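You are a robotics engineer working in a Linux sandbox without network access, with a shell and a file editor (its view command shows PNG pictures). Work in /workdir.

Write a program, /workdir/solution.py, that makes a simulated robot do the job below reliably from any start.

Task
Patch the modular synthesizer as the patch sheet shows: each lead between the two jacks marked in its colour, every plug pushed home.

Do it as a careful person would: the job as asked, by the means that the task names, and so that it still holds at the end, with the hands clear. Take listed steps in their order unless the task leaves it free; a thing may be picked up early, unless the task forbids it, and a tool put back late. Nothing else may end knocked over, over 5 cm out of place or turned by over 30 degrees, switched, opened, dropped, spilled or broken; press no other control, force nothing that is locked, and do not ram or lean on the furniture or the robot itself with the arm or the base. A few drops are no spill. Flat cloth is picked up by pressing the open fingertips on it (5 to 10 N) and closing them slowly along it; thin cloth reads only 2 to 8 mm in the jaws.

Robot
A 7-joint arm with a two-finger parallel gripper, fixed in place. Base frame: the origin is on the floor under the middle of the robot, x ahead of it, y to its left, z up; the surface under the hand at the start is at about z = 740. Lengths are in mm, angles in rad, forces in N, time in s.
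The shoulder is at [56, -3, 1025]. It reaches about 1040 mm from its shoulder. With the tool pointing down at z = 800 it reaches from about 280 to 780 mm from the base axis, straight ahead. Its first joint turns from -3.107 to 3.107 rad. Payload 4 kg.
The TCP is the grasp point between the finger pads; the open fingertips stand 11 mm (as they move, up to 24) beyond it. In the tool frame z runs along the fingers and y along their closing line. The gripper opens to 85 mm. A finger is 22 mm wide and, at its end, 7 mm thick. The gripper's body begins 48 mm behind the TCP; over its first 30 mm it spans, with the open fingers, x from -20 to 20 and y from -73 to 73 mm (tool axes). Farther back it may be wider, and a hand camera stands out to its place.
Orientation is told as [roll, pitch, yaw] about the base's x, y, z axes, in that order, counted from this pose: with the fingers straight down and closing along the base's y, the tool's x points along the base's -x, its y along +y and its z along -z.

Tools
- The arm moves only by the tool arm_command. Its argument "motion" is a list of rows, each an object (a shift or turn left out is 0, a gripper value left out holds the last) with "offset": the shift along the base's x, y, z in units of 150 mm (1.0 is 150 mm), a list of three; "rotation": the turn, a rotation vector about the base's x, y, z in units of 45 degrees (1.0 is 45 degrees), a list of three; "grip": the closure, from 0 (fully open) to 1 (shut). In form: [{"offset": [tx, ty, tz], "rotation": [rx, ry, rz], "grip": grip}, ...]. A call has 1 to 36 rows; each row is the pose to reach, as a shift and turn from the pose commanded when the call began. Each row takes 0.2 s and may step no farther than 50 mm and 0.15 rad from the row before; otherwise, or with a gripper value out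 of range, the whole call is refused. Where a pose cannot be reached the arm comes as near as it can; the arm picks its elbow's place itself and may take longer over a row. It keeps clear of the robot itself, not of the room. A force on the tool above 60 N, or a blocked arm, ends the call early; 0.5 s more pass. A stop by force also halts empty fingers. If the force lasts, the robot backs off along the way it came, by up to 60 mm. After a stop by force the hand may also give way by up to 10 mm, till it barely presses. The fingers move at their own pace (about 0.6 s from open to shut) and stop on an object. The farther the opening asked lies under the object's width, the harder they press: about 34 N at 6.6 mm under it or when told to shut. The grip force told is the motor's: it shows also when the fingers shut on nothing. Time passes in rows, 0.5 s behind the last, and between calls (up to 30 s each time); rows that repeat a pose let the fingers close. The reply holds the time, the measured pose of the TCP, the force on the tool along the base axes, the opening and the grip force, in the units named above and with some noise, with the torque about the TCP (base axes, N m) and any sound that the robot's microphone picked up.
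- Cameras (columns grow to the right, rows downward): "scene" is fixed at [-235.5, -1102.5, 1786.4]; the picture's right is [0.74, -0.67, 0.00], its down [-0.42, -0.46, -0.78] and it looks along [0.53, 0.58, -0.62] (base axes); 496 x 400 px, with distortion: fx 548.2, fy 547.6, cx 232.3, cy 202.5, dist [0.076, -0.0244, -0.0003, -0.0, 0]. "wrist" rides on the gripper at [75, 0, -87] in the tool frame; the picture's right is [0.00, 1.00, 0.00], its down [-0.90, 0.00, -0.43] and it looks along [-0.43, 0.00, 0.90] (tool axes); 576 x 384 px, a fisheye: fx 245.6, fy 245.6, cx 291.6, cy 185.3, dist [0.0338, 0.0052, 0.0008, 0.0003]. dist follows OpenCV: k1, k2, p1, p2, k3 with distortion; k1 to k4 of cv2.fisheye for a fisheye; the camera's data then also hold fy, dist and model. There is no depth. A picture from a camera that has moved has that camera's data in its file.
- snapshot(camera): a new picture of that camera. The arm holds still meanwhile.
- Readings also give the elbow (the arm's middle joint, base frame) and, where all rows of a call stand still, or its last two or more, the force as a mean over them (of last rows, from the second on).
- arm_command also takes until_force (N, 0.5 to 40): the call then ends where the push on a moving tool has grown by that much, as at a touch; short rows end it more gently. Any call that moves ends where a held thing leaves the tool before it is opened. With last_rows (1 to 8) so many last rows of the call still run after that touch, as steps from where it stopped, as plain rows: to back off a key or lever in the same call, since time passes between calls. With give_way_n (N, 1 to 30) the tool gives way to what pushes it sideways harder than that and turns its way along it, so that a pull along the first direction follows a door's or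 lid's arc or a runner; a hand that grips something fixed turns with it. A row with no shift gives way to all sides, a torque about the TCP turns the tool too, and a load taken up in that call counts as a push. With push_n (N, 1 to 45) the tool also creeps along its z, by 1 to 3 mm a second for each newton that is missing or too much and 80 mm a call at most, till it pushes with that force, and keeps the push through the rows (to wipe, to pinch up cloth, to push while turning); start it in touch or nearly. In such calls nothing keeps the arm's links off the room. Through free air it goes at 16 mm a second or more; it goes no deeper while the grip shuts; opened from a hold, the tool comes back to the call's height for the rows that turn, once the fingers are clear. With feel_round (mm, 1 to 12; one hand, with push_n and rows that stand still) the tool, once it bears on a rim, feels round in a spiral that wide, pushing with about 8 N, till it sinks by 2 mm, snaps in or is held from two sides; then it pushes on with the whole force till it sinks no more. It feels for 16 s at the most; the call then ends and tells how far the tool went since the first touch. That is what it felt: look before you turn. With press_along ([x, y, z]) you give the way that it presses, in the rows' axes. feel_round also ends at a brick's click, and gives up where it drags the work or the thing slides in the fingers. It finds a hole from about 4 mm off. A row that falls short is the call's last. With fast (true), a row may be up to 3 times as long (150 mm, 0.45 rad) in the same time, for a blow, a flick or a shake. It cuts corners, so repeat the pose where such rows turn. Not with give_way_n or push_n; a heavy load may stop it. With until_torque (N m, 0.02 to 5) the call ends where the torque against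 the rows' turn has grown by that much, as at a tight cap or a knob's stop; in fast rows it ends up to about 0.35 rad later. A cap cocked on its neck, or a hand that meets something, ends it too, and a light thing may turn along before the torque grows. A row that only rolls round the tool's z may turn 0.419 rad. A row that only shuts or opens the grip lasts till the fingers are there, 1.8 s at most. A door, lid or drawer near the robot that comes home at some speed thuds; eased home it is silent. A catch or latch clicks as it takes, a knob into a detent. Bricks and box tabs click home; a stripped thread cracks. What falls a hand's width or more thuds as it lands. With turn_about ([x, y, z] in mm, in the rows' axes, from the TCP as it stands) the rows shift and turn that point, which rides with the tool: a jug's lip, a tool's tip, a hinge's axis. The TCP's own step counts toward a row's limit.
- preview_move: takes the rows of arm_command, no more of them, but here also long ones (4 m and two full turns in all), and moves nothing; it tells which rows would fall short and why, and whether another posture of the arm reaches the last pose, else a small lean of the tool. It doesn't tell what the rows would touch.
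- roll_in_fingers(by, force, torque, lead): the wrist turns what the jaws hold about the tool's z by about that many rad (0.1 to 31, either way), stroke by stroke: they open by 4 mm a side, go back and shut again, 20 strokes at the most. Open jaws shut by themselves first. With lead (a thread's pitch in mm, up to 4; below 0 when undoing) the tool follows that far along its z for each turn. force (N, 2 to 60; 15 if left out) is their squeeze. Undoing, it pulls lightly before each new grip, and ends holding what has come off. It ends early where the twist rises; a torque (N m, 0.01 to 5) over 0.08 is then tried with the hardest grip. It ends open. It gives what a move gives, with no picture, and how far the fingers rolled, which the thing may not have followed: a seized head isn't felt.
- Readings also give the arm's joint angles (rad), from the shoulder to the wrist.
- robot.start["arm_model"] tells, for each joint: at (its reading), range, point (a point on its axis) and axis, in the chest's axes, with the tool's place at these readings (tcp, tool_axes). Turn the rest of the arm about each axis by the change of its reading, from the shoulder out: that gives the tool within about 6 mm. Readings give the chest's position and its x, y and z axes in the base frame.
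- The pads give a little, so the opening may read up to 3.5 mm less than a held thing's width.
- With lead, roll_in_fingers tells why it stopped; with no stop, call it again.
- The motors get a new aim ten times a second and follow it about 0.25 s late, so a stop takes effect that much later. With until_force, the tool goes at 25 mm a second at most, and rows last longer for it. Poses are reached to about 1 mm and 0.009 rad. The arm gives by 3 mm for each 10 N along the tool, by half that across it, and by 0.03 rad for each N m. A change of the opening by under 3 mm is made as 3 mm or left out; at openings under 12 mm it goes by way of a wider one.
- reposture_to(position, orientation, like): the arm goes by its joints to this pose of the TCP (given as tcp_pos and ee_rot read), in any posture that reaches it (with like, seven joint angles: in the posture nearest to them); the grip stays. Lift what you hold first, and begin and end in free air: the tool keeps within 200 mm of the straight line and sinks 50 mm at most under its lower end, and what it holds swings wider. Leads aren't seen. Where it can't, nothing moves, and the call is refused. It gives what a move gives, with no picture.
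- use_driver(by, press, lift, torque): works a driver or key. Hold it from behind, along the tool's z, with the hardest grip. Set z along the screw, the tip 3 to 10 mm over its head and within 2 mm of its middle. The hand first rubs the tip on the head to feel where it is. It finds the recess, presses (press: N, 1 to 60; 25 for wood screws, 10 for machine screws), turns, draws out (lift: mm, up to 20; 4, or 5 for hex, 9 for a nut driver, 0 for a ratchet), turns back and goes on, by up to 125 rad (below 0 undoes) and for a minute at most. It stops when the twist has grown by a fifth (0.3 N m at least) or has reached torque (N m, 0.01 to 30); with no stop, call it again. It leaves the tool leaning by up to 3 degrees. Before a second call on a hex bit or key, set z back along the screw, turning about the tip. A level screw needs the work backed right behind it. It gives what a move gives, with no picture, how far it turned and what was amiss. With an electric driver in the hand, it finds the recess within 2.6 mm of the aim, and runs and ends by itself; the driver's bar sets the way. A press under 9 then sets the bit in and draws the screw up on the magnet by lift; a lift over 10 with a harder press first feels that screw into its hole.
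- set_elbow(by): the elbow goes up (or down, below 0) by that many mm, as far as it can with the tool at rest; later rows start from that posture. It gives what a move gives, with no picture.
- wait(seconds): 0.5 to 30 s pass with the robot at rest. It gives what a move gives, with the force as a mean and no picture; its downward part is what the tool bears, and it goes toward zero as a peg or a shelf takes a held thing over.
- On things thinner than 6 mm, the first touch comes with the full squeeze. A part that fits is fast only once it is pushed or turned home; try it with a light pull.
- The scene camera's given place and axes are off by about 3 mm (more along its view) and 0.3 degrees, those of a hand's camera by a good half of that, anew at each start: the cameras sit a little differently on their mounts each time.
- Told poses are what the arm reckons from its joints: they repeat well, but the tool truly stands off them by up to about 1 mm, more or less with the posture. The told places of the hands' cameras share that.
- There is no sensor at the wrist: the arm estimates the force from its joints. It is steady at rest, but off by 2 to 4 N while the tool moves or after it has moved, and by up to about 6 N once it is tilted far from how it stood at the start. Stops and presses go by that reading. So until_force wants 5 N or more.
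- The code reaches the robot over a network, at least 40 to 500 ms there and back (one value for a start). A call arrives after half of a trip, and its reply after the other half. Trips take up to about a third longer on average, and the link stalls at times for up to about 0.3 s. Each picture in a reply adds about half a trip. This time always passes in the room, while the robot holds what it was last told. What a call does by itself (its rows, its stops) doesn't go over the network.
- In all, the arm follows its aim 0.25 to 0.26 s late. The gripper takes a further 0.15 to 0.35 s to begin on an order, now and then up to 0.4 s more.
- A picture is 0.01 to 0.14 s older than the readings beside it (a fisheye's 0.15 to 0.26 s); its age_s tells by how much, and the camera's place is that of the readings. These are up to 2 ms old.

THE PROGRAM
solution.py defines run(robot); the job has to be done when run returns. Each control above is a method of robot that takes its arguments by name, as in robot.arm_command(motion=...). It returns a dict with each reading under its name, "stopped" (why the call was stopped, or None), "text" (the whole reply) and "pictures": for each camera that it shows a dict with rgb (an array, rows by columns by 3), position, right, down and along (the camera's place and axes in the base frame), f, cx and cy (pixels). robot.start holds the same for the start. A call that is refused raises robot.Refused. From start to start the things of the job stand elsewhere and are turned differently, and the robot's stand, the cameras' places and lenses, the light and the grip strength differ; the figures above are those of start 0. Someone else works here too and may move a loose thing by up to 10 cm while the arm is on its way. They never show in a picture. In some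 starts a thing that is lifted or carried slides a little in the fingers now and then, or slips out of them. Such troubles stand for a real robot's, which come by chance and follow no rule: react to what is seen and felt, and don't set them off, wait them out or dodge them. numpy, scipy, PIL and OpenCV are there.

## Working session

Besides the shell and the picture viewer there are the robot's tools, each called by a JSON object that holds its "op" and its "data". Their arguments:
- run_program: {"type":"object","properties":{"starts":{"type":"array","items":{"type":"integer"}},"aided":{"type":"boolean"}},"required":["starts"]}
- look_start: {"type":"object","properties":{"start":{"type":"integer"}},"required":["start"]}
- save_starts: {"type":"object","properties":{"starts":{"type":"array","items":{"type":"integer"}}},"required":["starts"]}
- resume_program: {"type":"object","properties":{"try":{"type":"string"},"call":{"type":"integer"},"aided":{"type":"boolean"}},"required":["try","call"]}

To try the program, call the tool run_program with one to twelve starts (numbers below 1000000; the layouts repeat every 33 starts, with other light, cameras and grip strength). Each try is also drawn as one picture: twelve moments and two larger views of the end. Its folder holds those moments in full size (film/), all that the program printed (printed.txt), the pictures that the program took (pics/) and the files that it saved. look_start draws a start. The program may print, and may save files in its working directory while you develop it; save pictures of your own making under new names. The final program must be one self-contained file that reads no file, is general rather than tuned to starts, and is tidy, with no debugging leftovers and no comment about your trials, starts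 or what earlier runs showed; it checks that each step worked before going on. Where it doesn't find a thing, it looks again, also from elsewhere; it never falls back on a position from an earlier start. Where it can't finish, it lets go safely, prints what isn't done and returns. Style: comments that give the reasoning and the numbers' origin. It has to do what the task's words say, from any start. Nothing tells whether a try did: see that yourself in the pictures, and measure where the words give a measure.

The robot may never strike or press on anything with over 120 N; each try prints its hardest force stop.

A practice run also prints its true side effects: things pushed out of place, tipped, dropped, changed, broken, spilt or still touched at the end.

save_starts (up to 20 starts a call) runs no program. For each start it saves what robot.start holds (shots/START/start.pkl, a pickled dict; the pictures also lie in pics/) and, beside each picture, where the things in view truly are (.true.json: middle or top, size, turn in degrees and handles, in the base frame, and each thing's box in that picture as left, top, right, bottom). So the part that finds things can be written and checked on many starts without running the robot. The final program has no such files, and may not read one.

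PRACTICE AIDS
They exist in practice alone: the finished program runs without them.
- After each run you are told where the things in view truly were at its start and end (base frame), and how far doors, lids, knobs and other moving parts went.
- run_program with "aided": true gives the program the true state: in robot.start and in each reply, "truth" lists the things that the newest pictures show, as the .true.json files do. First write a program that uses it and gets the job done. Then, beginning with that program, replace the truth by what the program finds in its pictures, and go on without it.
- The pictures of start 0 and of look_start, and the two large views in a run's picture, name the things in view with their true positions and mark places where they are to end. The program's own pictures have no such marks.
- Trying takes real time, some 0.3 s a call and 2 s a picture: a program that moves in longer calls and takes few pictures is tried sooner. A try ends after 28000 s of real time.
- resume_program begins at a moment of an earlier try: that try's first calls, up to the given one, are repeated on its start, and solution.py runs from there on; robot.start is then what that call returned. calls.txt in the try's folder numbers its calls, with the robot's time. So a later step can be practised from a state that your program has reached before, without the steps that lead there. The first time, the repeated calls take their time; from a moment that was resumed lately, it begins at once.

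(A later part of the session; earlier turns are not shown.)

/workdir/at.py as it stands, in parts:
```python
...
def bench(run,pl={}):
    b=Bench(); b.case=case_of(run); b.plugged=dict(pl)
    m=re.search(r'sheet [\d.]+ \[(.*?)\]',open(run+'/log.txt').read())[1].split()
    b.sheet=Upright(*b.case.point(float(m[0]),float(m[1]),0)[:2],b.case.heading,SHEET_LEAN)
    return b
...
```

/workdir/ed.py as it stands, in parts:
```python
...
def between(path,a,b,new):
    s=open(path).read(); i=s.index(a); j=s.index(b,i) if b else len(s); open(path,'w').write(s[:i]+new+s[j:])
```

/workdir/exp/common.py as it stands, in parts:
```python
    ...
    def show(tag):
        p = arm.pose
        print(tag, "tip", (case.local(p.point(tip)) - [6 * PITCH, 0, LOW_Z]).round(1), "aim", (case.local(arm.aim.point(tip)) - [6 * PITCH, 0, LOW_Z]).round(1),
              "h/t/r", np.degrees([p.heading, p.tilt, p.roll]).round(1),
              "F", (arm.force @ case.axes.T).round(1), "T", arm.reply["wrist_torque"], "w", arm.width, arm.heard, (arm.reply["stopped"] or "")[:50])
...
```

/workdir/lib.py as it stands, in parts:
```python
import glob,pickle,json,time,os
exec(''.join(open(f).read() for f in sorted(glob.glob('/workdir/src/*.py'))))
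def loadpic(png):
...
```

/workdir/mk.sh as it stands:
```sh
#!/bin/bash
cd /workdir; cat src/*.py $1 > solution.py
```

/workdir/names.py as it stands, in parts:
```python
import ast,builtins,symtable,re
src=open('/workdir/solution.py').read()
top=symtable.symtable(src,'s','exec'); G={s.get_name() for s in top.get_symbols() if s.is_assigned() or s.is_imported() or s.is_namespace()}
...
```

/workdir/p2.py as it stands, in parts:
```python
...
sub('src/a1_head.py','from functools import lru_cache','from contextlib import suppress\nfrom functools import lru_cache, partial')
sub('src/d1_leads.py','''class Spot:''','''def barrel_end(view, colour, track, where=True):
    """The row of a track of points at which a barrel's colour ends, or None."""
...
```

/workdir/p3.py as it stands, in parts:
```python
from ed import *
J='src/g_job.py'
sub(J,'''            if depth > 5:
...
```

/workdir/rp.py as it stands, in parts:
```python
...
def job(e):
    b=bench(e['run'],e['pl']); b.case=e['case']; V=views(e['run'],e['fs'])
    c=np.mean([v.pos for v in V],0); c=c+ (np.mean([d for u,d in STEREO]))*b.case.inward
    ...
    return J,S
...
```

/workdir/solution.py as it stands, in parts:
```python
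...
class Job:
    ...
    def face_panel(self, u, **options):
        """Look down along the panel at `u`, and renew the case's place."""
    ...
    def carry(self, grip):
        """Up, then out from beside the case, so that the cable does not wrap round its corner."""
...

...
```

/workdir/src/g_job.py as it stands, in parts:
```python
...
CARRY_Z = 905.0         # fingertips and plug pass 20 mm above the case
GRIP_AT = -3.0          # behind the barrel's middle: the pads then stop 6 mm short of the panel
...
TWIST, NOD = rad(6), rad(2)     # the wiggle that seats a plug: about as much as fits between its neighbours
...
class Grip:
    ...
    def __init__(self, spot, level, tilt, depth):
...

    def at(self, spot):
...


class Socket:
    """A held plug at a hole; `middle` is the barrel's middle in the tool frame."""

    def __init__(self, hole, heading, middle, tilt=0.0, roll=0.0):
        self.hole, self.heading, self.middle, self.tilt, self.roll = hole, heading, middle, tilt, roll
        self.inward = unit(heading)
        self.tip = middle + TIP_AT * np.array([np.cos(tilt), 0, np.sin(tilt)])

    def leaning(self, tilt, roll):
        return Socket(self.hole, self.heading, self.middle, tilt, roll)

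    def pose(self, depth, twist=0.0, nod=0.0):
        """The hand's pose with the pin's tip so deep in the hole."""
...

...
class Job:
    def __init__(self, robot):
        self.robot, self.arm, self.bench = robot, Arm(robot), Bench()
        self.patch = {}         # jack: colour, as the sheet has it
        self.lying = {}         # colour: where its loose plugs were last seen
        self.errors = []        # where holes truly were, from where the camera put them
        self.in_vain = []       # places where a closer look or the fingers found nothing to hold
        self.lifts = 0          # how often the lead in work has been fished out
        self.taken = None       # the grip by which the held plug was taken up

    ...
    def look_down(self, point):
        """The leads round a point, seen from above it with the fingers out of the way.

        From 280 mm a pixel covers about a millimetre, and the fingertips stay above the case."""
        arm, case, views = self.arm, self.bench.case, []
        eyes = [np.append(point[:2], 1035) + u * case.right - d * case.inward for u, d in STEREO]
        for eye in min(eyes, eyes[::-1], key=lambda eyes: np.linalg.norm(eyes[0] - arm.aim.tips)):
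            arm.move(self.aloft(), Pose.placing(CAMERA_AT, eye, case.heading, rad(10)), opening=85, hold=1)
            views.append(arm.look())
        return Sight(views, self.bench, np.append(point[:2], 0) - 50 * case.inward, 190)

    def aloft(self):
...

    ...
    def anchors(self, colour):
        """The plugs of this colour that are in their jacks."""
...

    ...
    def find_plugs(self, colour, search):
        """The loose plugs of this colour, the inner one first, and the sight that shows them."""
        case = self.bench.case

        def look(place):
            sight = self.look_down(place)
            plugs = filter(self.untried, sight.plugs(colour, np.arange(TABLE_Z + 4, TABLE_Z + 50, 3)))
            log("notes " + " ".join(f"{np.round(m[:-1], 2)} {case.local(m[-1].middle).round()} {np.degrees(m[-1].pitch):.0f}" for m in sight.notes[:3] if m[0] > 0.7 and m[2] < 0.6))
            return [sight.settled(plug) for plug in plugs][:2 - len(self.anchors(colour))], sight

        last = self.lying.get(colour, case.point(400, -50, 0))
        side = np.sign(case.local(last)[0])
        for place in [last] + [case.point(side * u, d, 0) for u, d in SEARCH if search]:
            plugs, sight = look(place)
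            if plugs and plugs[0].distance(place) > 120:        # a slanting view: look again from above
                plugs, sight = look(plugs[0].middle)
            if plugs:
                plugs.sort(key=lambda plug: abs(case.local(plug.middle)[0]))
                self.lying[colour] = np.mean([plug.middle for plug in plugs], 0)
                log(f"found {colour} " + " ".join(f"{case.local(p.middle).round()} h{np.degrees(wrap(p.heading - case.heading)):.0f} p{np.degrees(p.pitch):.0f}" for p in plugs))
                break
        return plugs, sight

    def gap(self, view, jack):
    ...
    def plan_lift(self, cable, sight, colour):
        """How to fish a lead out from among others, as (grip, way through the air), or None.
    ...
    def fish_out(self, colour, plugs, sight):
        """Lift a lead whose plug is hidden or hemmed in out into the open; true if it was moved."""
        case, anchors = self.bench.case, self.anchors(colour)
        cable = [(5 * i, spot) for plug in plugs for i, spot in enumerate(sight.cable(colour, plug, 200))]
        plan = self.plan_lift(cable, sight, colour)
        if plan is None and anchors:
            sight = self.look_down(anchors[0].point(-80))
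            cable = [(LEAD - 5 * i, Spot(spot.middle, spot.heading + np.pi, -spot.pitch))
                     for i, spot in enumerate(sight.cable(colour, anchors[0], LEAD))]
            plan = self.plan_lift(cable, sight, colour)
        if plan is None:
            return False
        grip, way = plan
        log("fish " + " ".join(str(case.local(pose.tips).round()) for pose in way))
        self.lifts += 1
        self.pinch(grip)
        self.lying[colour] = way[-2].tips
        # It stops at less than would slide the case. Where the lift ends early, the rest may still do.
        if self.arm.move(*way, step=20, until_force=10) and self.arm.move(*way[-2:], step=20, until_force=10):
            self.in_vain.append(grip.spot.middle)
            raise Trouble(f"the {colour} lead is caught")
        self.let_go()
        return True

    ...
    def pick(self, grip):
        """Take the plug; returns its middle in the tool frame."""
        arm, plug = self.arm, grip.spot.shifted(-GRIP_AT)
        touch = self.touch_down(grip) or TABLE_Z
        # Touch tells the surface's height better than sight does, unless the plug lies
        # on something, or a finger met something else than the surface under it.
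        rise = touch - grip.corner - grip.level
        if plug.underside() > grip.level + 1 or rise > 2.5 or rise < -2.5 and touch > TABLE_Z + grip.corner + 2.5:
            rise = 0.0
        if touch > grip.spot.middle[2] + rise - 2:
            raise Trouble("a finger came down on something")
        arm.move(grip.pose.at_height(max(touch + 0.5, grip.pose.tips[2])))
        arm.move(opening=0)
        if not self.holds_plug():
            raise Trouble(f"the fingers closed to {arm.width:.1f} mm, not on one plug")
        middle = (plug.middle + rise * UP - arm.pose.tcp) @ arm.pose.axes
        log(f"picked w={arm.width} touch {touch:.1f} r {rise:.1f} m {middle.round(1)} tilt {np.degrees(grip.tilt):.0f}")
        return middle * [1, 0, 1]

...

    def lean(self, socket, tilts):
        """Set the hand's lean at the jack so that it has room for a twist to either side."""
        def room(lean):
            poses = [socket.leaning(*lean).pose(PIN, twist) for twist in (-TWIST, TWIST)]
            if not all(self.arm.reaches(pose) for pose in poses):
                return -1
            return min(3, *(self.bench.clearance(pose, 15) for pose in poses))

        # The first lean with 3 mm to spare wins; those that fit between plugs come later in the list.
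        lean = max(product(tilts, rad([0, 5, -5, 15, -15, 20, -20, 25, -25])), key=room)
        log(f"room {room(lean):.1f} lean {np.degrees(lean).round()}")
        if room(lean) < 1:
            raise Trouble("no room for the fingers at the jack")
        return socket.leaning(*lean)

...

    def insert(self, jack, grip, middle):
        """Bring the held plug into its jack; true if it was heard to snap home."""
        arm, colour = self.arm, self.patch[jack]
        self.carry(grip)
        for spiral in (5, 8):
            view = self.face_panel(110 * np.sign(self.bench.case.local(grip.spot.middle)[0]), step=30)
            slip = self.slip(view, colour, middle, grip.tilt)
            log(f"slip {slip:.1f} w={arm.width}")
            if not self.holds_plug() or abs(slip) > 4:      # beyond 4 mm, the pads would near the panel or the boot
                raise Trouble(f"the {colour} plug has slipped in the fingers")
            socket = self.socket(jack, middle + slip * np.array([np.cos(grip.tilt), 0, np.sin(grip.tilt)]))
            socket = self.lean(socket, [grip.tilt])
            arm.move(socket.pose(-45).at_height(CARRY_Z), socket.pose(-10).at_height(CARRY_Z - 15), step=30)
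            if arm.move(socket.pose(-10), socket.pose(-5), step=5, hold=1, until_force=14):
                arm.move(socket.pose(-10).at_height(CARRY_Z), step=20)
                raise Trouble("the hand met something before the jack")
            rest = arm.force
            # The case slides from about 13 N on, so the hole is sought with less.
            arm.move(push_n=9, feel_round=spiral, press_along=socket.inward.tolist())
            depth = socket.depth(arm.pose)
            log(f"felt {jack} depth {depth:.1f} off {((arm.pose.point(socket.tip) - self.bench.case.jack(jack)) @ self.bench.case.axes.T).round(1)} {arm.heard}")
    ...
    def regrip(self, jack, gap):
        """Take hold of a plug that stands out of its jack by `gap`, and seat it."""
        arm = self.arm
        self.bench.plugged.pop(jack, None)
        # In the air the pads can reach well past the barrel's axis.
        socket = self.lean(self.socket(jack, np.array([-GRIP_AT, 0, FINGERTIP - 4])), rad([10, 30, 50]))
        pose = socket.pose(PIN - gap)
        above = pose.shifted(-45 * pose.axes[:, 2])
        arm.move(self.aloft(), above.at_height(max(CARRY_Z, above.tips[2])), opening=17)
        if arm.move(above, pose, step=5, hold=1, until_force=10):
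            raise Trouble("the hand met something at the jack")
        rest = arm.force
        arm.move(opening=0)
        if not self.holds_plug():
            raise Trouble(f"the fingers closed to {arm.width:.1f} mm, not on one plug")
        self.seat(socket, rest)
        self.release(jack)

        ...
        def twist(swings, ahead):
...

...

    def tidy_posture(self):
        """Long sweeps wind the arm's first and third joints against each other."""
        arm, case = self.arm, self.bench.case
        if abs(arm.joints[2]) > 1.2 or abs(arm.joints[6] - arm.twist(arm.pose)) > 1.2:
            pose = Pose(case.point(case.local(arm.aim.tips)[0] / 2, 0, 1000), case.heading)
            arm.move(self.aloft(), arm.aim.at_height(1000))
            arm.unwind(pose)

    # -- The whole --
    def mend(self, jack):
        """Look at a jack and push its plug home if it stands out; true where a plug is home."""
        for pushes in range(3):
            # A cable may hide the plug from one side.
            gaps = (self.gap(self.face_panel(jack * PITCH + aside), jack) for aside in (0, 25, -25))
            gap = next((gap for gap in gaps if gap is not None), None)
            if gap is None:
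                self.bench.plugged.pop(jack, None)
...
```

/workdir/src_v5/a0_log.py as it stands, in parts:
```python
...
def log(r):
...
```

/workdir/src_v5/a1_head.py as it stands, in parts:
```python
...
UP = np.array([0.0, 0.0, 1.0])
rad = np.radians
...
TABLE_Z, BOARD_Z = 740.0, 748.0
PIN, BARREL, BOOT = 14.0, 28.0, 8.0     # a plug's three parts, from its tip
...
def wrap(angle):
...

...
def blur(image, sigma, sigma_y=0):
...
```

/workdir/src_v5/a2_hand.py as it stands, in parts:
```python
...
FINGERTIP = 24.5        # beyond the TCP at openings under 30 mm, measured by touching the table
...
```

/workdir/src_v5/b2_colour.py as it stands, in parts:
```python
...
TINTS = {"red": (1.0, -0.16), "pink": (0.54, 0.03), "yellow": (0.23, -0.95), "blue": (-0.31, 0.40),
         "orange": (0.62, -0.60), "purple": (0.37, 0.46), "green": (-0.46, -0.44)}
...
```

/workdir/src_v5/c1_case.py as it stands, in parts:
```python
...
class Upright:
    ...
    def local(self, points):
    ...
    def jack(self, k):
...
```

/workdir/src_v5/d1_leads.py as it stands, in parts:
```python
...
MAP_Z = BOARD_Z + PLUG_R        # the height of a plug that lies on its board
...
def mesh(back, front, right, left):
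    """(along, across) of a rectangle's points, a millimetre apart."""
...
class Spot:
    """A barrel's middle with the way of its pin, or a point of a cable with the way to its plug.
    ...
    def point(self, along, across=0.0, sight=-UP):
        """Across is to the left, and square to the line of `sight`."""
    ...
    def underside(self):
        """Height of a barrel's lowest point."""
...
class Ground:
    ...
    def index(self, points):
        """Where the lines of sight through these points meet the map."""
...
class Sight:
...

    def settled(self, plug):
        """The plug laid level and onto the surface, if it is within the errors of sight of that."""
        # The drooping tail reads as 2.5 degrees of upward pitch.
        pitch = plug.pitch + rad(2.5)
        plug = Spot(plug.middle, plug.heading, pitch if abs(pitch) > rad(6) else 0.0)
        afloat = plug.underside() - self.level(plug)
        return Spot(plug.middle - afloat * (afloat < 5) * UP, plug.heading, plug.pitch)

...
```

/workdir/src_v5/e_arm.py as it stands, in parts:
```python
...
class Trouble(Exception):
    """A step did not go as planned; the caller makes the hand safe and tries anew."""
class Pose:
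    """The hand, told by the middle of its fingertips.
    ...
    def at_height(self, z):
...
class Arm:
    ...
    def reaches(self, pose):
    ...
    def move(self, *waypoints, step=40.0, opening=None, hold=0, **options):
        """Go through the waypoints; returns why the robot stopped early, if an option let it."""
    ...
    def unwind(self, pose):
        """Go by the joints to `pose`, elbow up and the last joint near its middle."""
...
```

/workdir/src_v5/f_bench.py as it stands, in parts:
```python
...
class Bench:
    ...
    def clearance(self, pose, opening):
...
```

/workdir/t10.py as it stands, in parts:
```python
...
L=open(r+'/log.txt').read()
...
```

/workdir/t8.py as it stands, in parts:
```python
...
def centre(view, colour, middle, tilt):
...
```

```bash
cd /workdir; cat ed.py; cat > /tmp/e1.py <<'E'
import sys; sys.path.insert(0,'/workdir')
def sub(f,a,b):
    f='/workdir/src/'+f; s=open(f).read(); assert s.count(a)==1,(s.count(a),a); open(f,'w').write(s.replace(a,b))
G='g_job.py'
sub(G,'''        self.in_vain = []       # places''','''        self.rises = []         # by how much higher than their true height the fingers felt the surfaces
        self.in_vain = []       # places''')
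sub(G,'''        rise = touch - grip.corner - grip.level
        if plug.underside() > grip.level + 1 or rise > 2.5 or rise < -2.5 and touch > TABLE_Z + grip.corner + 2.5:
            rise = 0.0
''','''        rise, usual = touch - grip.corner - grip.level, np.median(self.rises or [0])
        if plug.underside() > grip.level + 1:
            rise = 0.0
        elif abs(rise - usual) < (2.5 if self.rises else 3.5):      # a cable or a board's edge makes 4 mm
            self.rises.append(rise)
        elif touch > TABLE_Z + grip.corner + usual + 2.5:
            rise = usual
''')
a=open('/workdir/src/'+G).read(); old=a[a.index('    def lean(self, socket, tilts):'):a.index('    def insert(self')]
sub(G,old,'''    def socket(self, jack, middle, tilts):
        """The held plug at its jack, with the hand leaning so that it has room for a twist to either side."""
        case = self.bench.case

        def room(lean):
            poses = [Socket(case.jack(jack), case.heading, middle, *lean).pose(PIN, twist) for twist in (-TWIST, TWIST)]
            if not all(self.arm.reaches(pose) for pose in poses):
                return -1
            return min(3, *(self.bench.clearance(pose, 15) for pose in poses))

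        # The first lean with 3 mm to spare wins; those that fit between plugs come later in the list.
        lean = max(product(tilts, rad([0, 5, -5, 15, -15, 20, -20, 25, -25])), key=room)
        log(f"room {room(lean):.1f} lean {np.degrees(lean).round()}")
        if room(lean) <= 0:
            raise Trouble("no room for the fingers at the jack")
        # The holes felt so far correct what sight tells of the next; for the first, the felt boards do.
        error = np.median(self.errors, 0) if self.errors else np.median(self.rises or [0]) * UP
        return Socket(case.jack(jack) + error, case.heading, middle, *lean)

''')
sub(G,'''    def leaning(self, tilt, roll):
        return Socket(self.hole, self.heading, self.middle, tilt, roll)

''','')
sub(G,'''    def __init__(self, hole, heading, middle, tilt=0.0, roll=0.0):
        self.hole, self.heading, self.middle, self.tilt, self.roll = hole, heading, middle, tilt, roll
''','''    def __init__(self, hole, heading, middle, tilt, roll):
        self.hole, self.heading, self.tilt, self.roll = hole, heading, tilt, roll
''')
sub(G,'''            socket = self.socket(jack, middle + slip * np.array([np.cos(grip.tilt), 0, np.sin(grip.tilt)]))
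            socket = self.lean(socket, [grip.tilt])
''','''            socket = self.socket(jack, middle + slip * np.array([np.cos(grip.tilt), 0, np.sin(grip.tilt)]), [grip.tilt])
''')
sub(G,'''self.lean(self.socket(jack, np.array([-GRIP_AT, 0, FINGERTIP - 4])), rad([10, 30, 50]))''','''self.socket(jack, np.array([-GRIP_AT, 0, FINGERTIP - 4]), rad([10, 30, 50]))''')
a=open('/workdir/src/'+G).read(); old=a[a.index('    def tidy_posture(self):'):a.index('    # -- The whole --')]
sub(G,old,'''    def tidy_posture(self):
        """Long sweeps wind the arm's first and third joints against each other; undo that above the case."""
        arm, case = self.arm, self.bench.case
        for share in (0.5, 0.75, 0.25):     # where the robot finds no way to one place, another may do
            if abs(arm.joints[2]) < 1.2 and abs(arm.joints[6] - arm.twist(arm.pose)) < 1.2:
                return
            with suppress(Trouble):         # a wound arm may not get all the way up
                arm.move(self.aloft(), arm.aim.at_height(1000))
            if arm.aim.tips[2] > CARRY_Z:
                with suppress(Trouble):
                    arm.unwind(Pose(case.point(share * case.local(arm.aim.tips)[0], 0, 1000), case.heading))

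''')
sub(G,'''        arm, case, views = self.arm, self.bench.case, []
''','''        arm, case, views = self.arm, self.bench.case, []
        self.tidy_posture()
''')
sub(G,'''                log(f"found {colour} " + " ".join(f"{case.local(p.middle).round()} h{np.degrees(wrap(p.heading - case.heading)):.0f} p{np.degrees(p.pitch):.0f}" for p in plugs))
                break
''','''                log(f"found {colour} " + " ".join(f"{case.local(p.middle).round()} h{np.degrees(wrap(p.heading - case.heading)):.0f} p{np.degrees(p.pitch):.0f}" for p in plugs))
            if plugs or not self.anchors(colour) and any(map(self.untried, sight.clumps(colour))):
                break
''')
sub(G,'''        cable = [(5 * i, spot) for plug in plugs for i, spot in enumerate(sight.cable(colour, plug, 200))]
''','''        ends = plugs if plugs or anchors else sight.clumps(colour)
        log(f"ends {[case.local(end.middle).round() for end in ends]}")
        cable = [(5 * i, spot) for end in ends for i, spot in enumerate(sight.cable(colour, end, 200))]
''')
sub('d1_leads.py','''    def settled(self, plug):''','''    def clumps(self, colour):
        """Where the colour lies thickest, as a spot with the cable behind it; none if only cables show.

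        Two plugs that touch match no plug's shape, but they are found this way."""
        shares = [ground.share[colour] for ground in self.grounds]
        area = Spot([*self.centre[:2], MAP_Z], 0).point(*mesh(*2 * [-self.half, self.half]))
        thick = np.median(self.at([blur(share, 5) for share in shares], area), 0)
        spots = [Spot(area.reshape(-1, 3)[thick.argmax()], heading) for heading in rad(np.arange(0, 360, 5))]
        spot = max(spots, key=lambda spot: np.median(self.at(shares, spot.point(*mesh(-45, -22, -1, 1))), 0).sum())
        self.thick = thick.max()  # DEV
        # So blurred, a cable keeps 0.3 of its colour, a crossing 0.5 and a barrel 0.7.
        return [spot] if thick.max() > 0.58 else []

    def settled(self, plug):''')
E
python3 /tmp/e1.py; ./mk.sh; python3 names.py; cat > t13.py <<'E'
from t10 import *
ims=[]
for e in C:
    J,S=job(e); b=J.bench; c=e['col']; K=S.clumps(c); L=lambda p: b.case.local(p).round().astype(int).tolist()
    s='%.0f thick %.2f'%(e['t'],S.thick)
    g=S.grounds[1]; im=np.ascontiguousarray(g.rgb[...,::-1].astype(np.uint8))
    for k in K:
        cab=S.cable(c,k,200); l=J.plan_lift([(5*i,q) for i,q in enumerate(cab)],S,c)
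        s+=' %s h%.0f n%d LIFT %s'%(L(k.middle),np.degrees(wrap(k.heading-b.case.heading)),len(cab),l and [L(l[0].spot.middle)]+[L(q.tips) for q in l[1][1:]])
        for q in cab: cv2.circle(im,tuple(g.index(q.middle).round().astype(int).tolist()),1,(255,255,255),-1)
        cv2.circle(im,tuple(g.index(k.middle).round().astype(int).tolist()),3,(0,0,0),-1)
        if l: cv2.circle(im,tuple(g.index(l[0].spot.middle).round().astype(int).tolist()),9,(0,0,255),1)
    print(s,{o:(S.clumps(o),round(float(S.thick),2))[1] for o in TINTS if o!=c}); ims.append(im[110:410,60:390])
ims.append(0*ims[0]); cv2.imwrite('v/z.png',np.vstack([np.hstack(ims[:4]),np.hstack(ims[4:8])]))
E
python3 t13.py
```

```text
def sub(path,a,b):
    s=open(path).read(); assert s.count(a)==1,(path,a[:60],s.count(a)); open(path,'w').write(s.replace(a,b))
def between(path,a,b,new):
    s=open(path).read(); i=s.index(a); j=s.index(b,i) if b else len(s); open(path,'w').write(s[:i]+new+s[j:])
unused LOG
unused run
long [7, 8]
190 thick 0.87 [233, 1, 754] h-20 n41 LIFT [[221, 49, 751], [221, 90, 924], [290, 90, 924], [290, 90, 828], [258, 136, 768]] {'red': 0.16, 'pink': 0.16, 'yellow': 0.09, 'blue': 0.65, 'orange': 0.63, 'purple': 0.7}
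296 thick 0.87 [233, 1, 754] h-15 n41 LIFT [[222, 50, 752], [222, 90, 924], [290, 90, 924], [290, 90, 828], [258, 136, 768]] {'red': 0.16, 'pink': 0.18, 'yellow': 0.1, 'blue': 0.66, 'orange': 0.63, 'purple': 0.7}
235 thick 0.88 [233, 3, 754] h-20 n40 LIFT [[221, 51, 751], [221, 90, 924], [290, 90, 924], [290, 90, 828], [258, 136, 768]] {'red': 0.19, 'pink': 0.16, 'yellow': 0.1, 'blue': 0.65, 'orange': 0.61, 'purple': 0.7}
1516 thick 0.95 [-330, 14, 754] h40 n41 LIFT [[-296, 73, 756], [-296, 90, 944], [-290, 90, 944], [-290, 90, 848], [-250, 147, 770]] {'red': 0.27, 'yellow': 0.68, 'blue': 0.07, 'orange': 0.65, 'purple': 0.06, 'green': 0.04}
2995 thick 0.89 [-310, 82, 754] h35 n41 LIFT [[-244, 147, 751], [-244, 147, 955], [-290, 90, 955], [-290, 90, 873], [-240, 162, 772]] {'red': 0.21, 'yellow': 0.71, 'blue': 0.16, 'orange': 0.66, 'purple': 0.05, 'green': 0.04}
3539 thick 0.69 [252, 121, 754] h135 n10 LIFT None {'red': 0.15, 'pink': 0.18, 'yellow': 0.08, 'blue': 0.28, 'orange': 0.62, 'purple': 0.44}
0 thick 0.97 [-326, 61, 754] h-13 n41 LIFT [[-336, 131, 751], [-336, 131, 944], [-290, 90, 944], [-290, 90, 848], [-250, 147, 770]] {'red': 0.28, 'yellow': 0.69, 'blue': 0.08, 'orange': 0.59, 'purple': 0.05, 'green': 0.04}
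```

View /workdir/v/z.png

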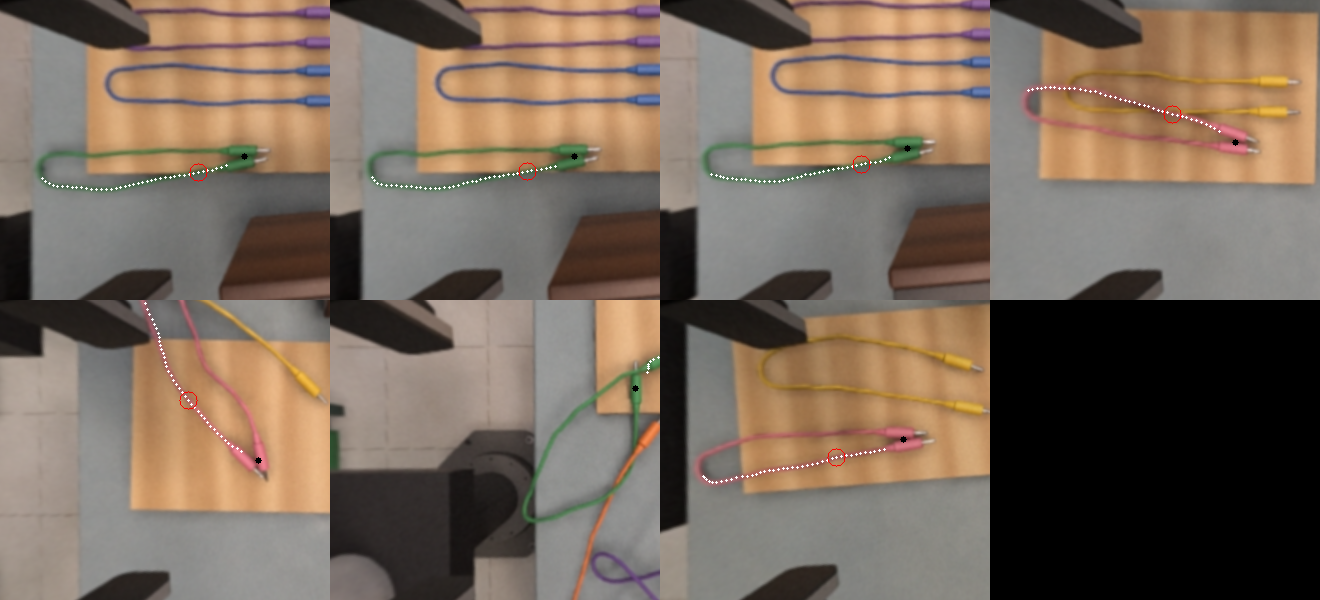

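```bash
cd /workdir; cat > /tmp/e2.py <<'E'
import sys; sys.path.insert(0,'/workdir')
from ed import *
G='src/g_job.py'; D='src/d1_leads.py'
between(D,'    def clumps(self, colour):','    def settled(','''    def clumps(self, colour):
        """Where the colour lies thickest, as two spots that each have a cable behind them; or none.

        Plugs that touch each other match no plug's shape, but they are found this way."""
        shares = [ground.share[colour] for ground in self.grounds]
        area = Spot([*self.centre[:2], MAP_Z], 0).point(*mesh(*2 * [-self.half, self.half])).reshape(-1, 3)
        thick = np.median(self.at([blur(share, 5) for share in shares], area), 0)
        self.thick = thick.max()  # DEV
        if thick.max() < 0.58:      # so blurred, a cable keeps 0.3 of its colour, a crossing 0.5, a barrel 0.7
            return []
        spots = sorted((Spot(area[thick.argmax()], heading) for heading in rad(np.arange(0, 360, 5))),
                       key=lambda spot: -np.median(self.at(shares, spot.point(*mesh(-45, -22, -1, 1))), 0).sum())
        return [spots[0], next(spot for spot in spots if abs(wrap(spot.heading - spots[0].heading)) > rad(30))]

''')
s=open(D).read().rstrip('\n')
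s+='''

    def strands(self, colour, ends):
        """The first 200 mm of cable behind each of these ends, as (distance from the end, spot)."""
        return [(5 * i, spot) for end in ends for i, spot in enumerate(self.cable(colour, end, 200))]


'''
open(D,'w').write(s)
sub(G,'''            if plugs or not self.anchors(colour) and any(map(self.untried, sight.clumps(colour))):
                break
''','''                break
            if not self.anchors(colour) and self.plan_lift(sight.strands(colour, sight.clumps(colour)), sight, colour):
                break       # no plug shows, but the lead can be fished out here
''')
between(G,'        ends = plugs if plugs or anchors','        if plan is None and anchors:','''        ends = plugs if plugs or anchors else sight.clumps(colour)
        log(f"ends {[case.local(end.middle).round() for end in ends]}")
        plan = self.plan_lift(sight.strands(colour, ends), sight, colour)
''')
E
python3 /tmp/e2.py; ./mk.sh; python3 names.py; sed -i 's/cab=S.cable(c,k,200); l=J.plan_lift(\[(5\*i,q) for i,q in enumerate(cab)\],S,c)/cab=S.cable(c,k,200); l=J.plan_lift(S.strands(c,K),S,c)/' t13.py; python3 t13.py | cut -c1-330; tail -5 src/d1_leads.py | cat -A | cut -c1-80
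```

```text
unused LOG
unused run
long [7, 8]
190 thick 0.87 [233, 1, 754] h-20 n41 LIFT [[245, 69, 751], [245, 90, 944], [290, 90, 944], [290, 90, 848], [250, 147, 770]] [233, 1, 754] h15 n40 LIFT [[245, 69, 751], [245, 90, 944], [290, 90, 944], [290, 90, 848], [250, 147, 770]] {'red': 0.16, 'pink': 0.16, 'yellow': 0.09, 'blue': 0.65, 'orange': 0.63, 'purple': 0.7}
296 thick 0.87 [233, 1, 754] h-15 n41 LIFT [[246, 69, 751], [246, 90, 944], [290, 90, 944], [290, 90, 848], [250, 147, 770]] [233, 1, 754] h20 n41 LIFT [[246, 69, 751], [246, 90, 944], [290, 90, 944], [290, 90, 848], [250, 147, 770]] {'red': 0.16, 'pink': 0.18, 'yellow': 0.1, 'blue': 0.66, 'orange': 0.63, 'purple': 0.7}
235 thick 0.88 [233, 3, 754] h-20 n40 LIFT [[246, 72, 751], [246, 90, 944], [290, 90, 944], [290, 90, 848], [250, 147, 770]] [233, 3, 754] h15 n41 LIFT [[246, 72, 751], [246, 90, 944], [290, 90, 944], [290, 90, 848], [250, 147, 770]] {'red': 0.19, 'pink': 0.16, 'yellow': 0.1, 'blue': 0.65, 'orange': 0.61, 'purple': 0.7}
1516 thick 0.95 [-330, 14, 754] h40 n41 LIFT [[-296, 73, 756], [-296, 90, 944], [-290, 90, 944], [-290, 90, 848], [-250, 147, 770]] [-330, 14, 754] h0 n41 LIFT [[-296, 73, 756], [-296, 90, 944], [-290, 90, 944], [-290, 90, 848], [-250, 147, 770]] {'red': 0.27, 'yellow': 0.68, 'blue': 0.07, 'orange': 0.65, 'purple': 0.06, 'green'
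2995 thick 0.89 [-310, 82, 754] h35 n41 LIFT [[-244, 99, 767], [-244, 99, 944], [-290, 90, 944], [-290, 90, 848], [-250, 147, 770]] [-310, 82, 754] h90 n41 LIFT [[-244, 99, 767], [-244, 99, 944], [-290, 90, 944], [-290, 90, 848], [-250, 147, 770]] {'red': 0.21, 'yellow': 0.71, 'blue': 0.16, 'orange': 0.66, 'purple': 0.05, 'green
3539 thick 0.69 [252, 121, 754] h135 n10 LIFT [[138, 188, 747], [138, 188, 903], [241, 121, 903], [241, 121, 903], [184, 203, 778]] [252, 121, 754] h-85 n41 LIFT [[138, 188, 747], [138, 188, 903], [241, 121, 903], [241, 121, 903], [184, 203, 778]] {'red': 0.15, 'pink': 0.18, 'yellow': 0.08, 'blue': 0.28, 'orange': 0.62, 'purple'
0 thick 0.97 [-326, 61, 754] h-13 n41 LIFT [[-336, 131, 751], [-336, 131, 944], [-290, 90, 944], [-290, 90, 848], [-250, 147, 770]] [-326, 61, 754] h22 n41 LIFT [[-336, 131, 751], [-336, 131, 944], [-290, 90, 944], [-290, 90, 848], [-250, 147, 770]] {'red': 0.28, 'yellow': 0.69, 'blue': 0.08, 'orange': 0.59, 'purple': 0.05, 'gre
    def strands(self, colour, ends):$
        """The first 200 mm of cable behind each of these ends, as (distance fro
        return [(5 * i, spot) for end in ends for i, spot in enumerate(self.cabl
$
$
```

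```bash
cd /workdir; cp -r src src_v6; cat > /tmp/stress.py <<'E'


_insert = Job.insert
def _stress(self, jack, grip, middle):
    seen = self.__dict__.setdefault('seen', set())
    if jack not in seen and (not self.anchors(self.patch[jack]) or jack % 3 == 0):
        seen.add(jack)
        self.carry(grip); self.face_panel(110 * np.sign(self.bench.case.local(grip.spot.middle)[0]), step=30)
        s = self.socket(jack, middle, [grip.tilt])
        self.arm.move(s.pose(-45).at_height(CARRY_Z), s.pose(-10).at_height(CARRY_Z - 15), s.pose(-10), s.pose(-10).at_height(CARRY_Z), step=25)
        raise Trouble("FORCED put-back")
    return _insert(self, jack, grip, middle)
Job.insert = _stress
PATIENCE = 2600.0
E
./mk.sh /tmp/stress.py; python3 -m py_compile solution.py
```

```text
(no output)
```

{"op": "run_program", "data": {"starts": [244,131,185,148]}}

```text
start 244: the program ran to its end; ended at 2125 s after 1055 calls; force stops 0; side effects: none; picture: runs/026_start244/film.png
truly, at the start (base frame, mm): red synthesizer lead middle [429.0, 251.0, 750.0]; red mini jack plug middle [552.0, 269.0, 753.0], turned -89.0 degrees; orange synthesizer lead middle [431.0, -392.0, 750.0]; orange mini jack plug middle [554.0, -377.0, 753.0], turned -90.0 degrees; orange mini jack plug middle [554.0, -407.0, 753.0], turned -90.0 degrees; blue synthesizer lead middle [431.0, -276.0, 750.0]; blue mini jack plug middle [554.0, -261.0, 753.0], turned -90.0 degrees; blue mini jack plug middle [554.0, -291.0, 753.0], turned -90.0 degrees; purple synthesizer lead middle [431.0, -334.0, 750.0]; purple mini jack plug middle [554.0, -319.0, 753.0], turned -90.0 degrees; purple mini jack plug middle [554.0, -349.0, 753.0], turned -90.0 degrees; yellow synthesizer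 lead middle [428.0, 309.0, 750.0]; yellow mini jack plug middle [551.0, 327.0, 753.0], turned -89.0 degrees; yellow mini jack plug middle [551.0, 297.0, 753.0], turned -89.0 degrees; green synthesizer lead middle [431.0, -218.0, 750.0]; green mini jack plug middle [554.0, -203.0, 753.0], turned -90.0 degrees
truly, at the end (base frame, mm): red synthesizer lead middle [388.0, 165.0, 788.0]; red mini jack plug middle [497.0, 177.0, 844.0], turned -95.0 degrees; orange synthesizer lead middle [386.0, -15.0, 797.0]; orange mini jack plug middle [483.0, 7.0, 844.0], turned 123.0 degrees; orange mini jack plug middle [480.0, -35.0, 844.0], turned 86.0 degrees; blue synthesizer lead middle [376.0, 40.0, 779.0]; blue mini jack plug middle [481.0, -14.0, 810.0], turned -95.0 degrees; blue mini jack plug middle [489.0, 71.0, 810.0], turned -94.0 degrees; purple synthesizer lead middle [395.0, -53.0, 810.0]; purple mini jack plug middle [485.0, 28.0, 810.0], turned -94.0 degrees; purple mini jack plug middle [476.0, -78.0, 844.0], turned 84.0 degrees; yellow synthesizer lead middle [386.0, 98.0, 803.0]; yellow mini jack plug middle [487.0, 50.0, 844.0], turned -94.0 degrees; yellow mini jack plug middle [494.0, 135.0, 844.0], turned -95.0 degrees; green synthesizer lead middle [362.0, -74.0, 777.0]; green mini jack plug middle [474.0, -99.0, 810.0], turned -95.0 degrees
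green lead, jack 14 from the left: FORCED put-back
green lead, jack 14 from the left: the fingers closed to 0.0 mm, not on one cable
blue lead, jack 10 from the left: FORCED put-back
purple lead, jack 13 from the left: FORCED put-back
purple lead, jack 8 from the left: the fingers closed to 0.0 mm, not on one cable
purple lead, jack 8 from the left: no loose purple plug was found
purple lead, jack 8 from the left: FORCED put-back
orange lead, jack 11 from the left: FORCED put-back
red lead, jack 1 from the left: FORCED put-back
pink lead, jack 2 from the left: FORCED put-back
pink lead, jack 2 from the left: a finger came down on something
pink lead, jack 5 from the left: FORCED put-back
yellow lead, jack 3 from the left: FORCED put-back
All 14 plugs are home.

start 131: the program ran to its end; ended at 1702 s after 834 calls; force stops 0; side effects: none; picture: runs/026_start131/film.png
truly, at the start (base frame, mm): red synthesizer lead middle [372.0, 17.0, 750.0]; red mini jack plug middle [495.0, 23.0, 753.0], turned -94.0 degrees; red mini jack plug middle [493.0, -7.0, 753.0], turned -94.0 degrees; orange synthesizer lead middle [381.0, -642.0, 750.0]; orange mini jack plug middle [504.0, -627.0, 753.0], turned -90.0 degrees; orange mini jack plug middle [504.0, -657.0, 753.0], turned -90.0 degrees; blue synthesizer lead middle [381.0, -526.0, 750.0]; blue mini jack plug middle [504.0, -511.0, 753.0], turned -90.0 degrees; blue mini jack plug middle [504.0, -541.0, 753.0], turned -90.0 degrees; purple synthesizer lead middle [381.0, -584.0, 750.0]; purple mini jack plug middle [504.0, -569.0, 753.0], turned -90.0 degrees; purple mini jack plug middle [504.0, -599.0, 753.0], turned -90.0 degrees; yellow synthesizer lead middle [376.0, 75.0, 750.0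]; yellow mini jack plug middle [500.0, 81.0, 753.0], turned -94.0 degrees; yellow mini jack plug middle [497.0, 51.0, 753.0], turned -94.0 degrees; green synthesizer lead middle [381.0, -468.0, 750.0]
truly, at the end (base frame, mm): red synthesizer lead middle [352.0, -72.0, 788.0]; red mini jack plug middle [453.0, -129.0, 810.0], turned -98.0 degrees; red mini jack plug middle [461.0, -66.0, 844.0], turned -97.0 degrees; orange synthesizer lead middle [354.0, -277.0, 829.0]; orange mini jack plug middle [433.0, -277.0, 844.0], turned -125.0 degrees; orange mini jack plug middle [439.0, -235.0, 844.0], turned 82.0 degrees; blue synthesizer lead middle [327.0, -200.0, 777.0]; blue mini jack plug middle [447.0, -172.0, 810.0], turned -97.0 degrees; blue mini jack plug middle [436.0, -256.0, 810.0], turned -98.0 degrees; purple synthesizer lead middle [334.0, -273.0, 805.0]; purple mini jack plug middle [442.0, -214.0, 810.0], turned 83.0 degrees; purple mini jack plug middle [428.0, -319.0, 844.0], turned 82.0 degrees; yellow synthesizer lead middle [345.0, -135.0, 805.0]; yellow mini jack plug middle [444.0, -193.0, 844.0], turned -98.0 degrees; yellow mini jack plug middle [455.0, -108.0, 844.0], turned -97.0 degrees; green synthesizer lead middle [317.0, -283.0, 786.0]
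green lead, jack 14 from the left: FORCED put-back
blue lead, jack 10 from the left: FORCED put-back
purple lead, jack 13 from the left: FORCED put-back
purple lead, jack 8 from the left: FORCED put-back
orange lead, jack 11 from the left: FORCED put-back
red lead, jack 1 from the left: FORCED put-back
pink lead, jack 2 from the left: FORCED put-back
pink lead, jack 5 from the left: FORCED put-back
yellow lead, jack 3 from the left: FORCED put-back
All 14 plugs are home.

start 185: the program ran to its end; ended at 2640 s after 1298 calls; force stops 0; side effects: none; picture: runs/026_start185/film.png
truly, at the start (base frame, mm): red synthesizer lead middle [431.0, 57.0, 750.0]; red mini jack plug middle [554.0, 72.0, 753.0], turned -90.0 degrees; orange synthesizer lead middle [431.0, -592.0, 750.0]; orange mini jack plug middle [554.0, -577.0, 753.0], turned -90.0 degrees; orange mini jack plug middle [554.0, -607.0, 753.0], turned -90.0 degrees; blue synthesizer lead middle [431.0, -476.0, 750.0]; blue mini jack plug middle [554.0, -461.0, 753.0], turned -90.0 degrees; blue mini jack plug middle [554.0, -491.0, 753.0], turned -90.0 degrees; purple synthesizer lead middle [431.0, -534.0, 750.0]; purple mini jack plug middle [554.0, -519.0, 753.0], turned -90.0 degrees; purple mini jack plug middle [554.0, -549.0, 753.0], turned -90.0 degrees; yellow synthesizer lead middle [431.0, 115.0, 750.0]; yellow mini jack plug middle [554.0, 130.0, 753.0], turned -90.0 degrees; yellow mini jack plug middle [554.0, 100.0, 753.0], turned -90.0 degrees; green synthesizer lead middle [431.0, -418.0, 750.0]; green mini jack plug middle [554.0, -403.0, 753.0], turned -90.0 degrees
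truly, at the end (base frame, mm): red synthesizer lead middle [378.0, -37.0, 788.0]; red mini jack plug middle [484.0, -84.0, 810.0], turned -93.0 degrees; red mini jack plug middle [487.0, -20.0, 844.0], turned -92.0 degrees; orange synthesizer lead middle [354.0, -287.0, 780.0]; orange mini jack plug middle [361.0, -333.0, 748.0], turned -41.0 degrees; orange mini jack plug middle [477.0, -233.0, 844.0], turned -84.0 degrees; blue synthesizer lead middle [370.0, -166.0, 778.0]; blue mini jack plug middle [479.0, -212.0, 810.0], turned -93.0 degrees; blue mini jack plug middle [482.0, -127.0, 810.0], turned -92.0 degrees; purple synthesizer lead middle [376.0, -230.0, 788.0]; purple mini jack plug middle [476.0, -276.0, 844.0], turned -93.0 degrees; purple mini jack plug middle [480.0, -170.0, 810.0], turned -92.0 degrees; yellow synthesizer lead middle [427.0, 103.0, 751.0]; yellow mini jack plug middle [543.0, 122.0, 753.0], turned -94.0 degrees; yellow mini jack plug middle [554.0, 100.0, 754.0], turned -85.0 degrees; green synthesizer lead middle [362.0, -267.0, 779.0]
green lead, jack 14 from the left: stopped in row 7: the held thing left the tool; the commanded pose is now the measured one
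blue lead, jack 10 from the left: FORCED put-back
purple lead, jack 13 from the left: FORCED put-back
purple lead, jack 8 from the left: FORCED put-back
orange lead, jack 11 from the left: FORCED put-back
orange lead, jack 11 from the left: no way to take a loose orange plug
orange lead, jack 9 from the left: the orange lead is caught
orange lead, jack 9 from the left: no room for the fingers at the jack
orange lead, jack 9 from the left: the fingers closed to 0.0 mm, not on one cable
orange lead, jack 9 from the left: the orange plug is not where it was seen
orange lead, jack 9 from the left: the fingers closed to 0.0 mm, not on one cable
orange lead, jack 9 from the left: the fingers closed to 10.6 mm, not on one cable
red lead, jack 1 from the left: FORCED put-back
pink lead, jack 2 from the left: FORCED put-back
pink lead, jack 5 from the left: FORCED put-back
pink lead, jack 5 from the left: the pink plug did not find its jack
yellow lead, jack 3 from the left: FORCED put-back
Not seen home: orange plug in jack 9 from the left, yellow plug in jack 3 from the left, yellow plug in jack 7 from the left

start 148: the program ran to its end; ended at 1941 s after 920 calls; force stops 0; side effects: none; picture: runs/026_start148/film.png
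truly, at the start (base frame, mm): red synthesizer lead middle [264.0, 487.0, 750.0]; red mini jack plug middle [341.0, 584.0, 753.0], turned -45.0 degrees; red mini jack plug middle [362.0, 563.0, 753.0], turned -45.0 degrees; orange synthesizer lead middle [720.0, 32.0, 750.0]; orange mini jack plug middle [798.0, 128.0, 753.0], turned -46.0 degrees; orange mini jack plug middle [818.0, 106.0, 753.0], turned -46.0 degrees; blue synthesizer lead middle [639.0, 115.0, 750.0]; blue mini jack plug middle [717.0, 211.0, 753.0], turned -46.0 degrees; blue mini jack plug middle [738.0, 189.0, 753.0], turned -46.0 degrees; purple synthesizer lead middle [680.0, 73.0, 750.0]; purple mini jack plug middle [757.0, 169.0, 753.0], turned -46.0 degrees; purple mini jack plug middle [778.0, 148.0, 753.0], turned -46.0 degrees; yellow synthesizer lead middle [223.0, 528.0, 750.0]; yellow mini jack plug middle [300.0, 625.0, 753.0], turned -45.0 degrees; yellow mini jack plug middle [321.0, 604.0, 753.0], turned -45.0 degrees; green synthesizer lead middle [599.0, 157.0, 750.0]
truly, at the end (base frame, mm): red synthesizer lead middle [318.0, 395.0, 787.0]; red mini jack plug middle [423.0, 443.0, 810.0], turned -43.0 degrees; red mini jack plug middle [377.0, 487.0, 844.0], turned -43.0 degrees; orange synthesizer lead middle [440.0, 277.0, 799.0]; orange mini jack plug middle [501.0, 370.0, 844.0], turned -43.0 degrees; orange mini jack plug middle [532.0, 341.0, 844.0], turned -43.0 degrees; blue synthesizer lead middle [411.0, 302.0, 778.0]; blue mini jack plug middle [517.0, 356.0, 810.0], turned -43.0 degrees; blue mini jack plug middle [455.0, 414.0, 810.0], turned -43.0 degrees; purple synthesizer lead middle [461.0, 272.0, 796.0]; purple mini jack plug middle [564.0,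 312.0, 844.0], turned 136.0 degrees; purple mini jack plug middle [486.0, 385.0, 810.0], turned 138.0 degrees; yellow synthesizer lead middle [366.0, 352.0, 804.0]; yellow mini jack plug middle [470.0, 400.0, 844.0], turned -43.0 degrees; yellow mini jack plug middle [408.0, 458.0, 844.0], turned -43.0 degrees; green synthesizer lead middle [487.0, 227.0, 778.0]
green lead, jack 14 from the left: FORCED put-back
blue lead, jack 10 from the left: FORCED put-back
purple lead, jack 13 from the left: FORCED put-back
purple lead, jack 13 from the left: a finger came down on something
purple lead, jack 8 from the left: FORCED put-back
orange lead, jack 11 from the left: FORCED put-back
red lead, jack 1 from the left: FORCED put-back
pink lead, jack 2 from the left: FORCED put-back
pink lead, jack 5 from the left: FORCED put-back
yellow lead, jack 3 from the left: FORCED put-back
All 14 plugs are home.
```

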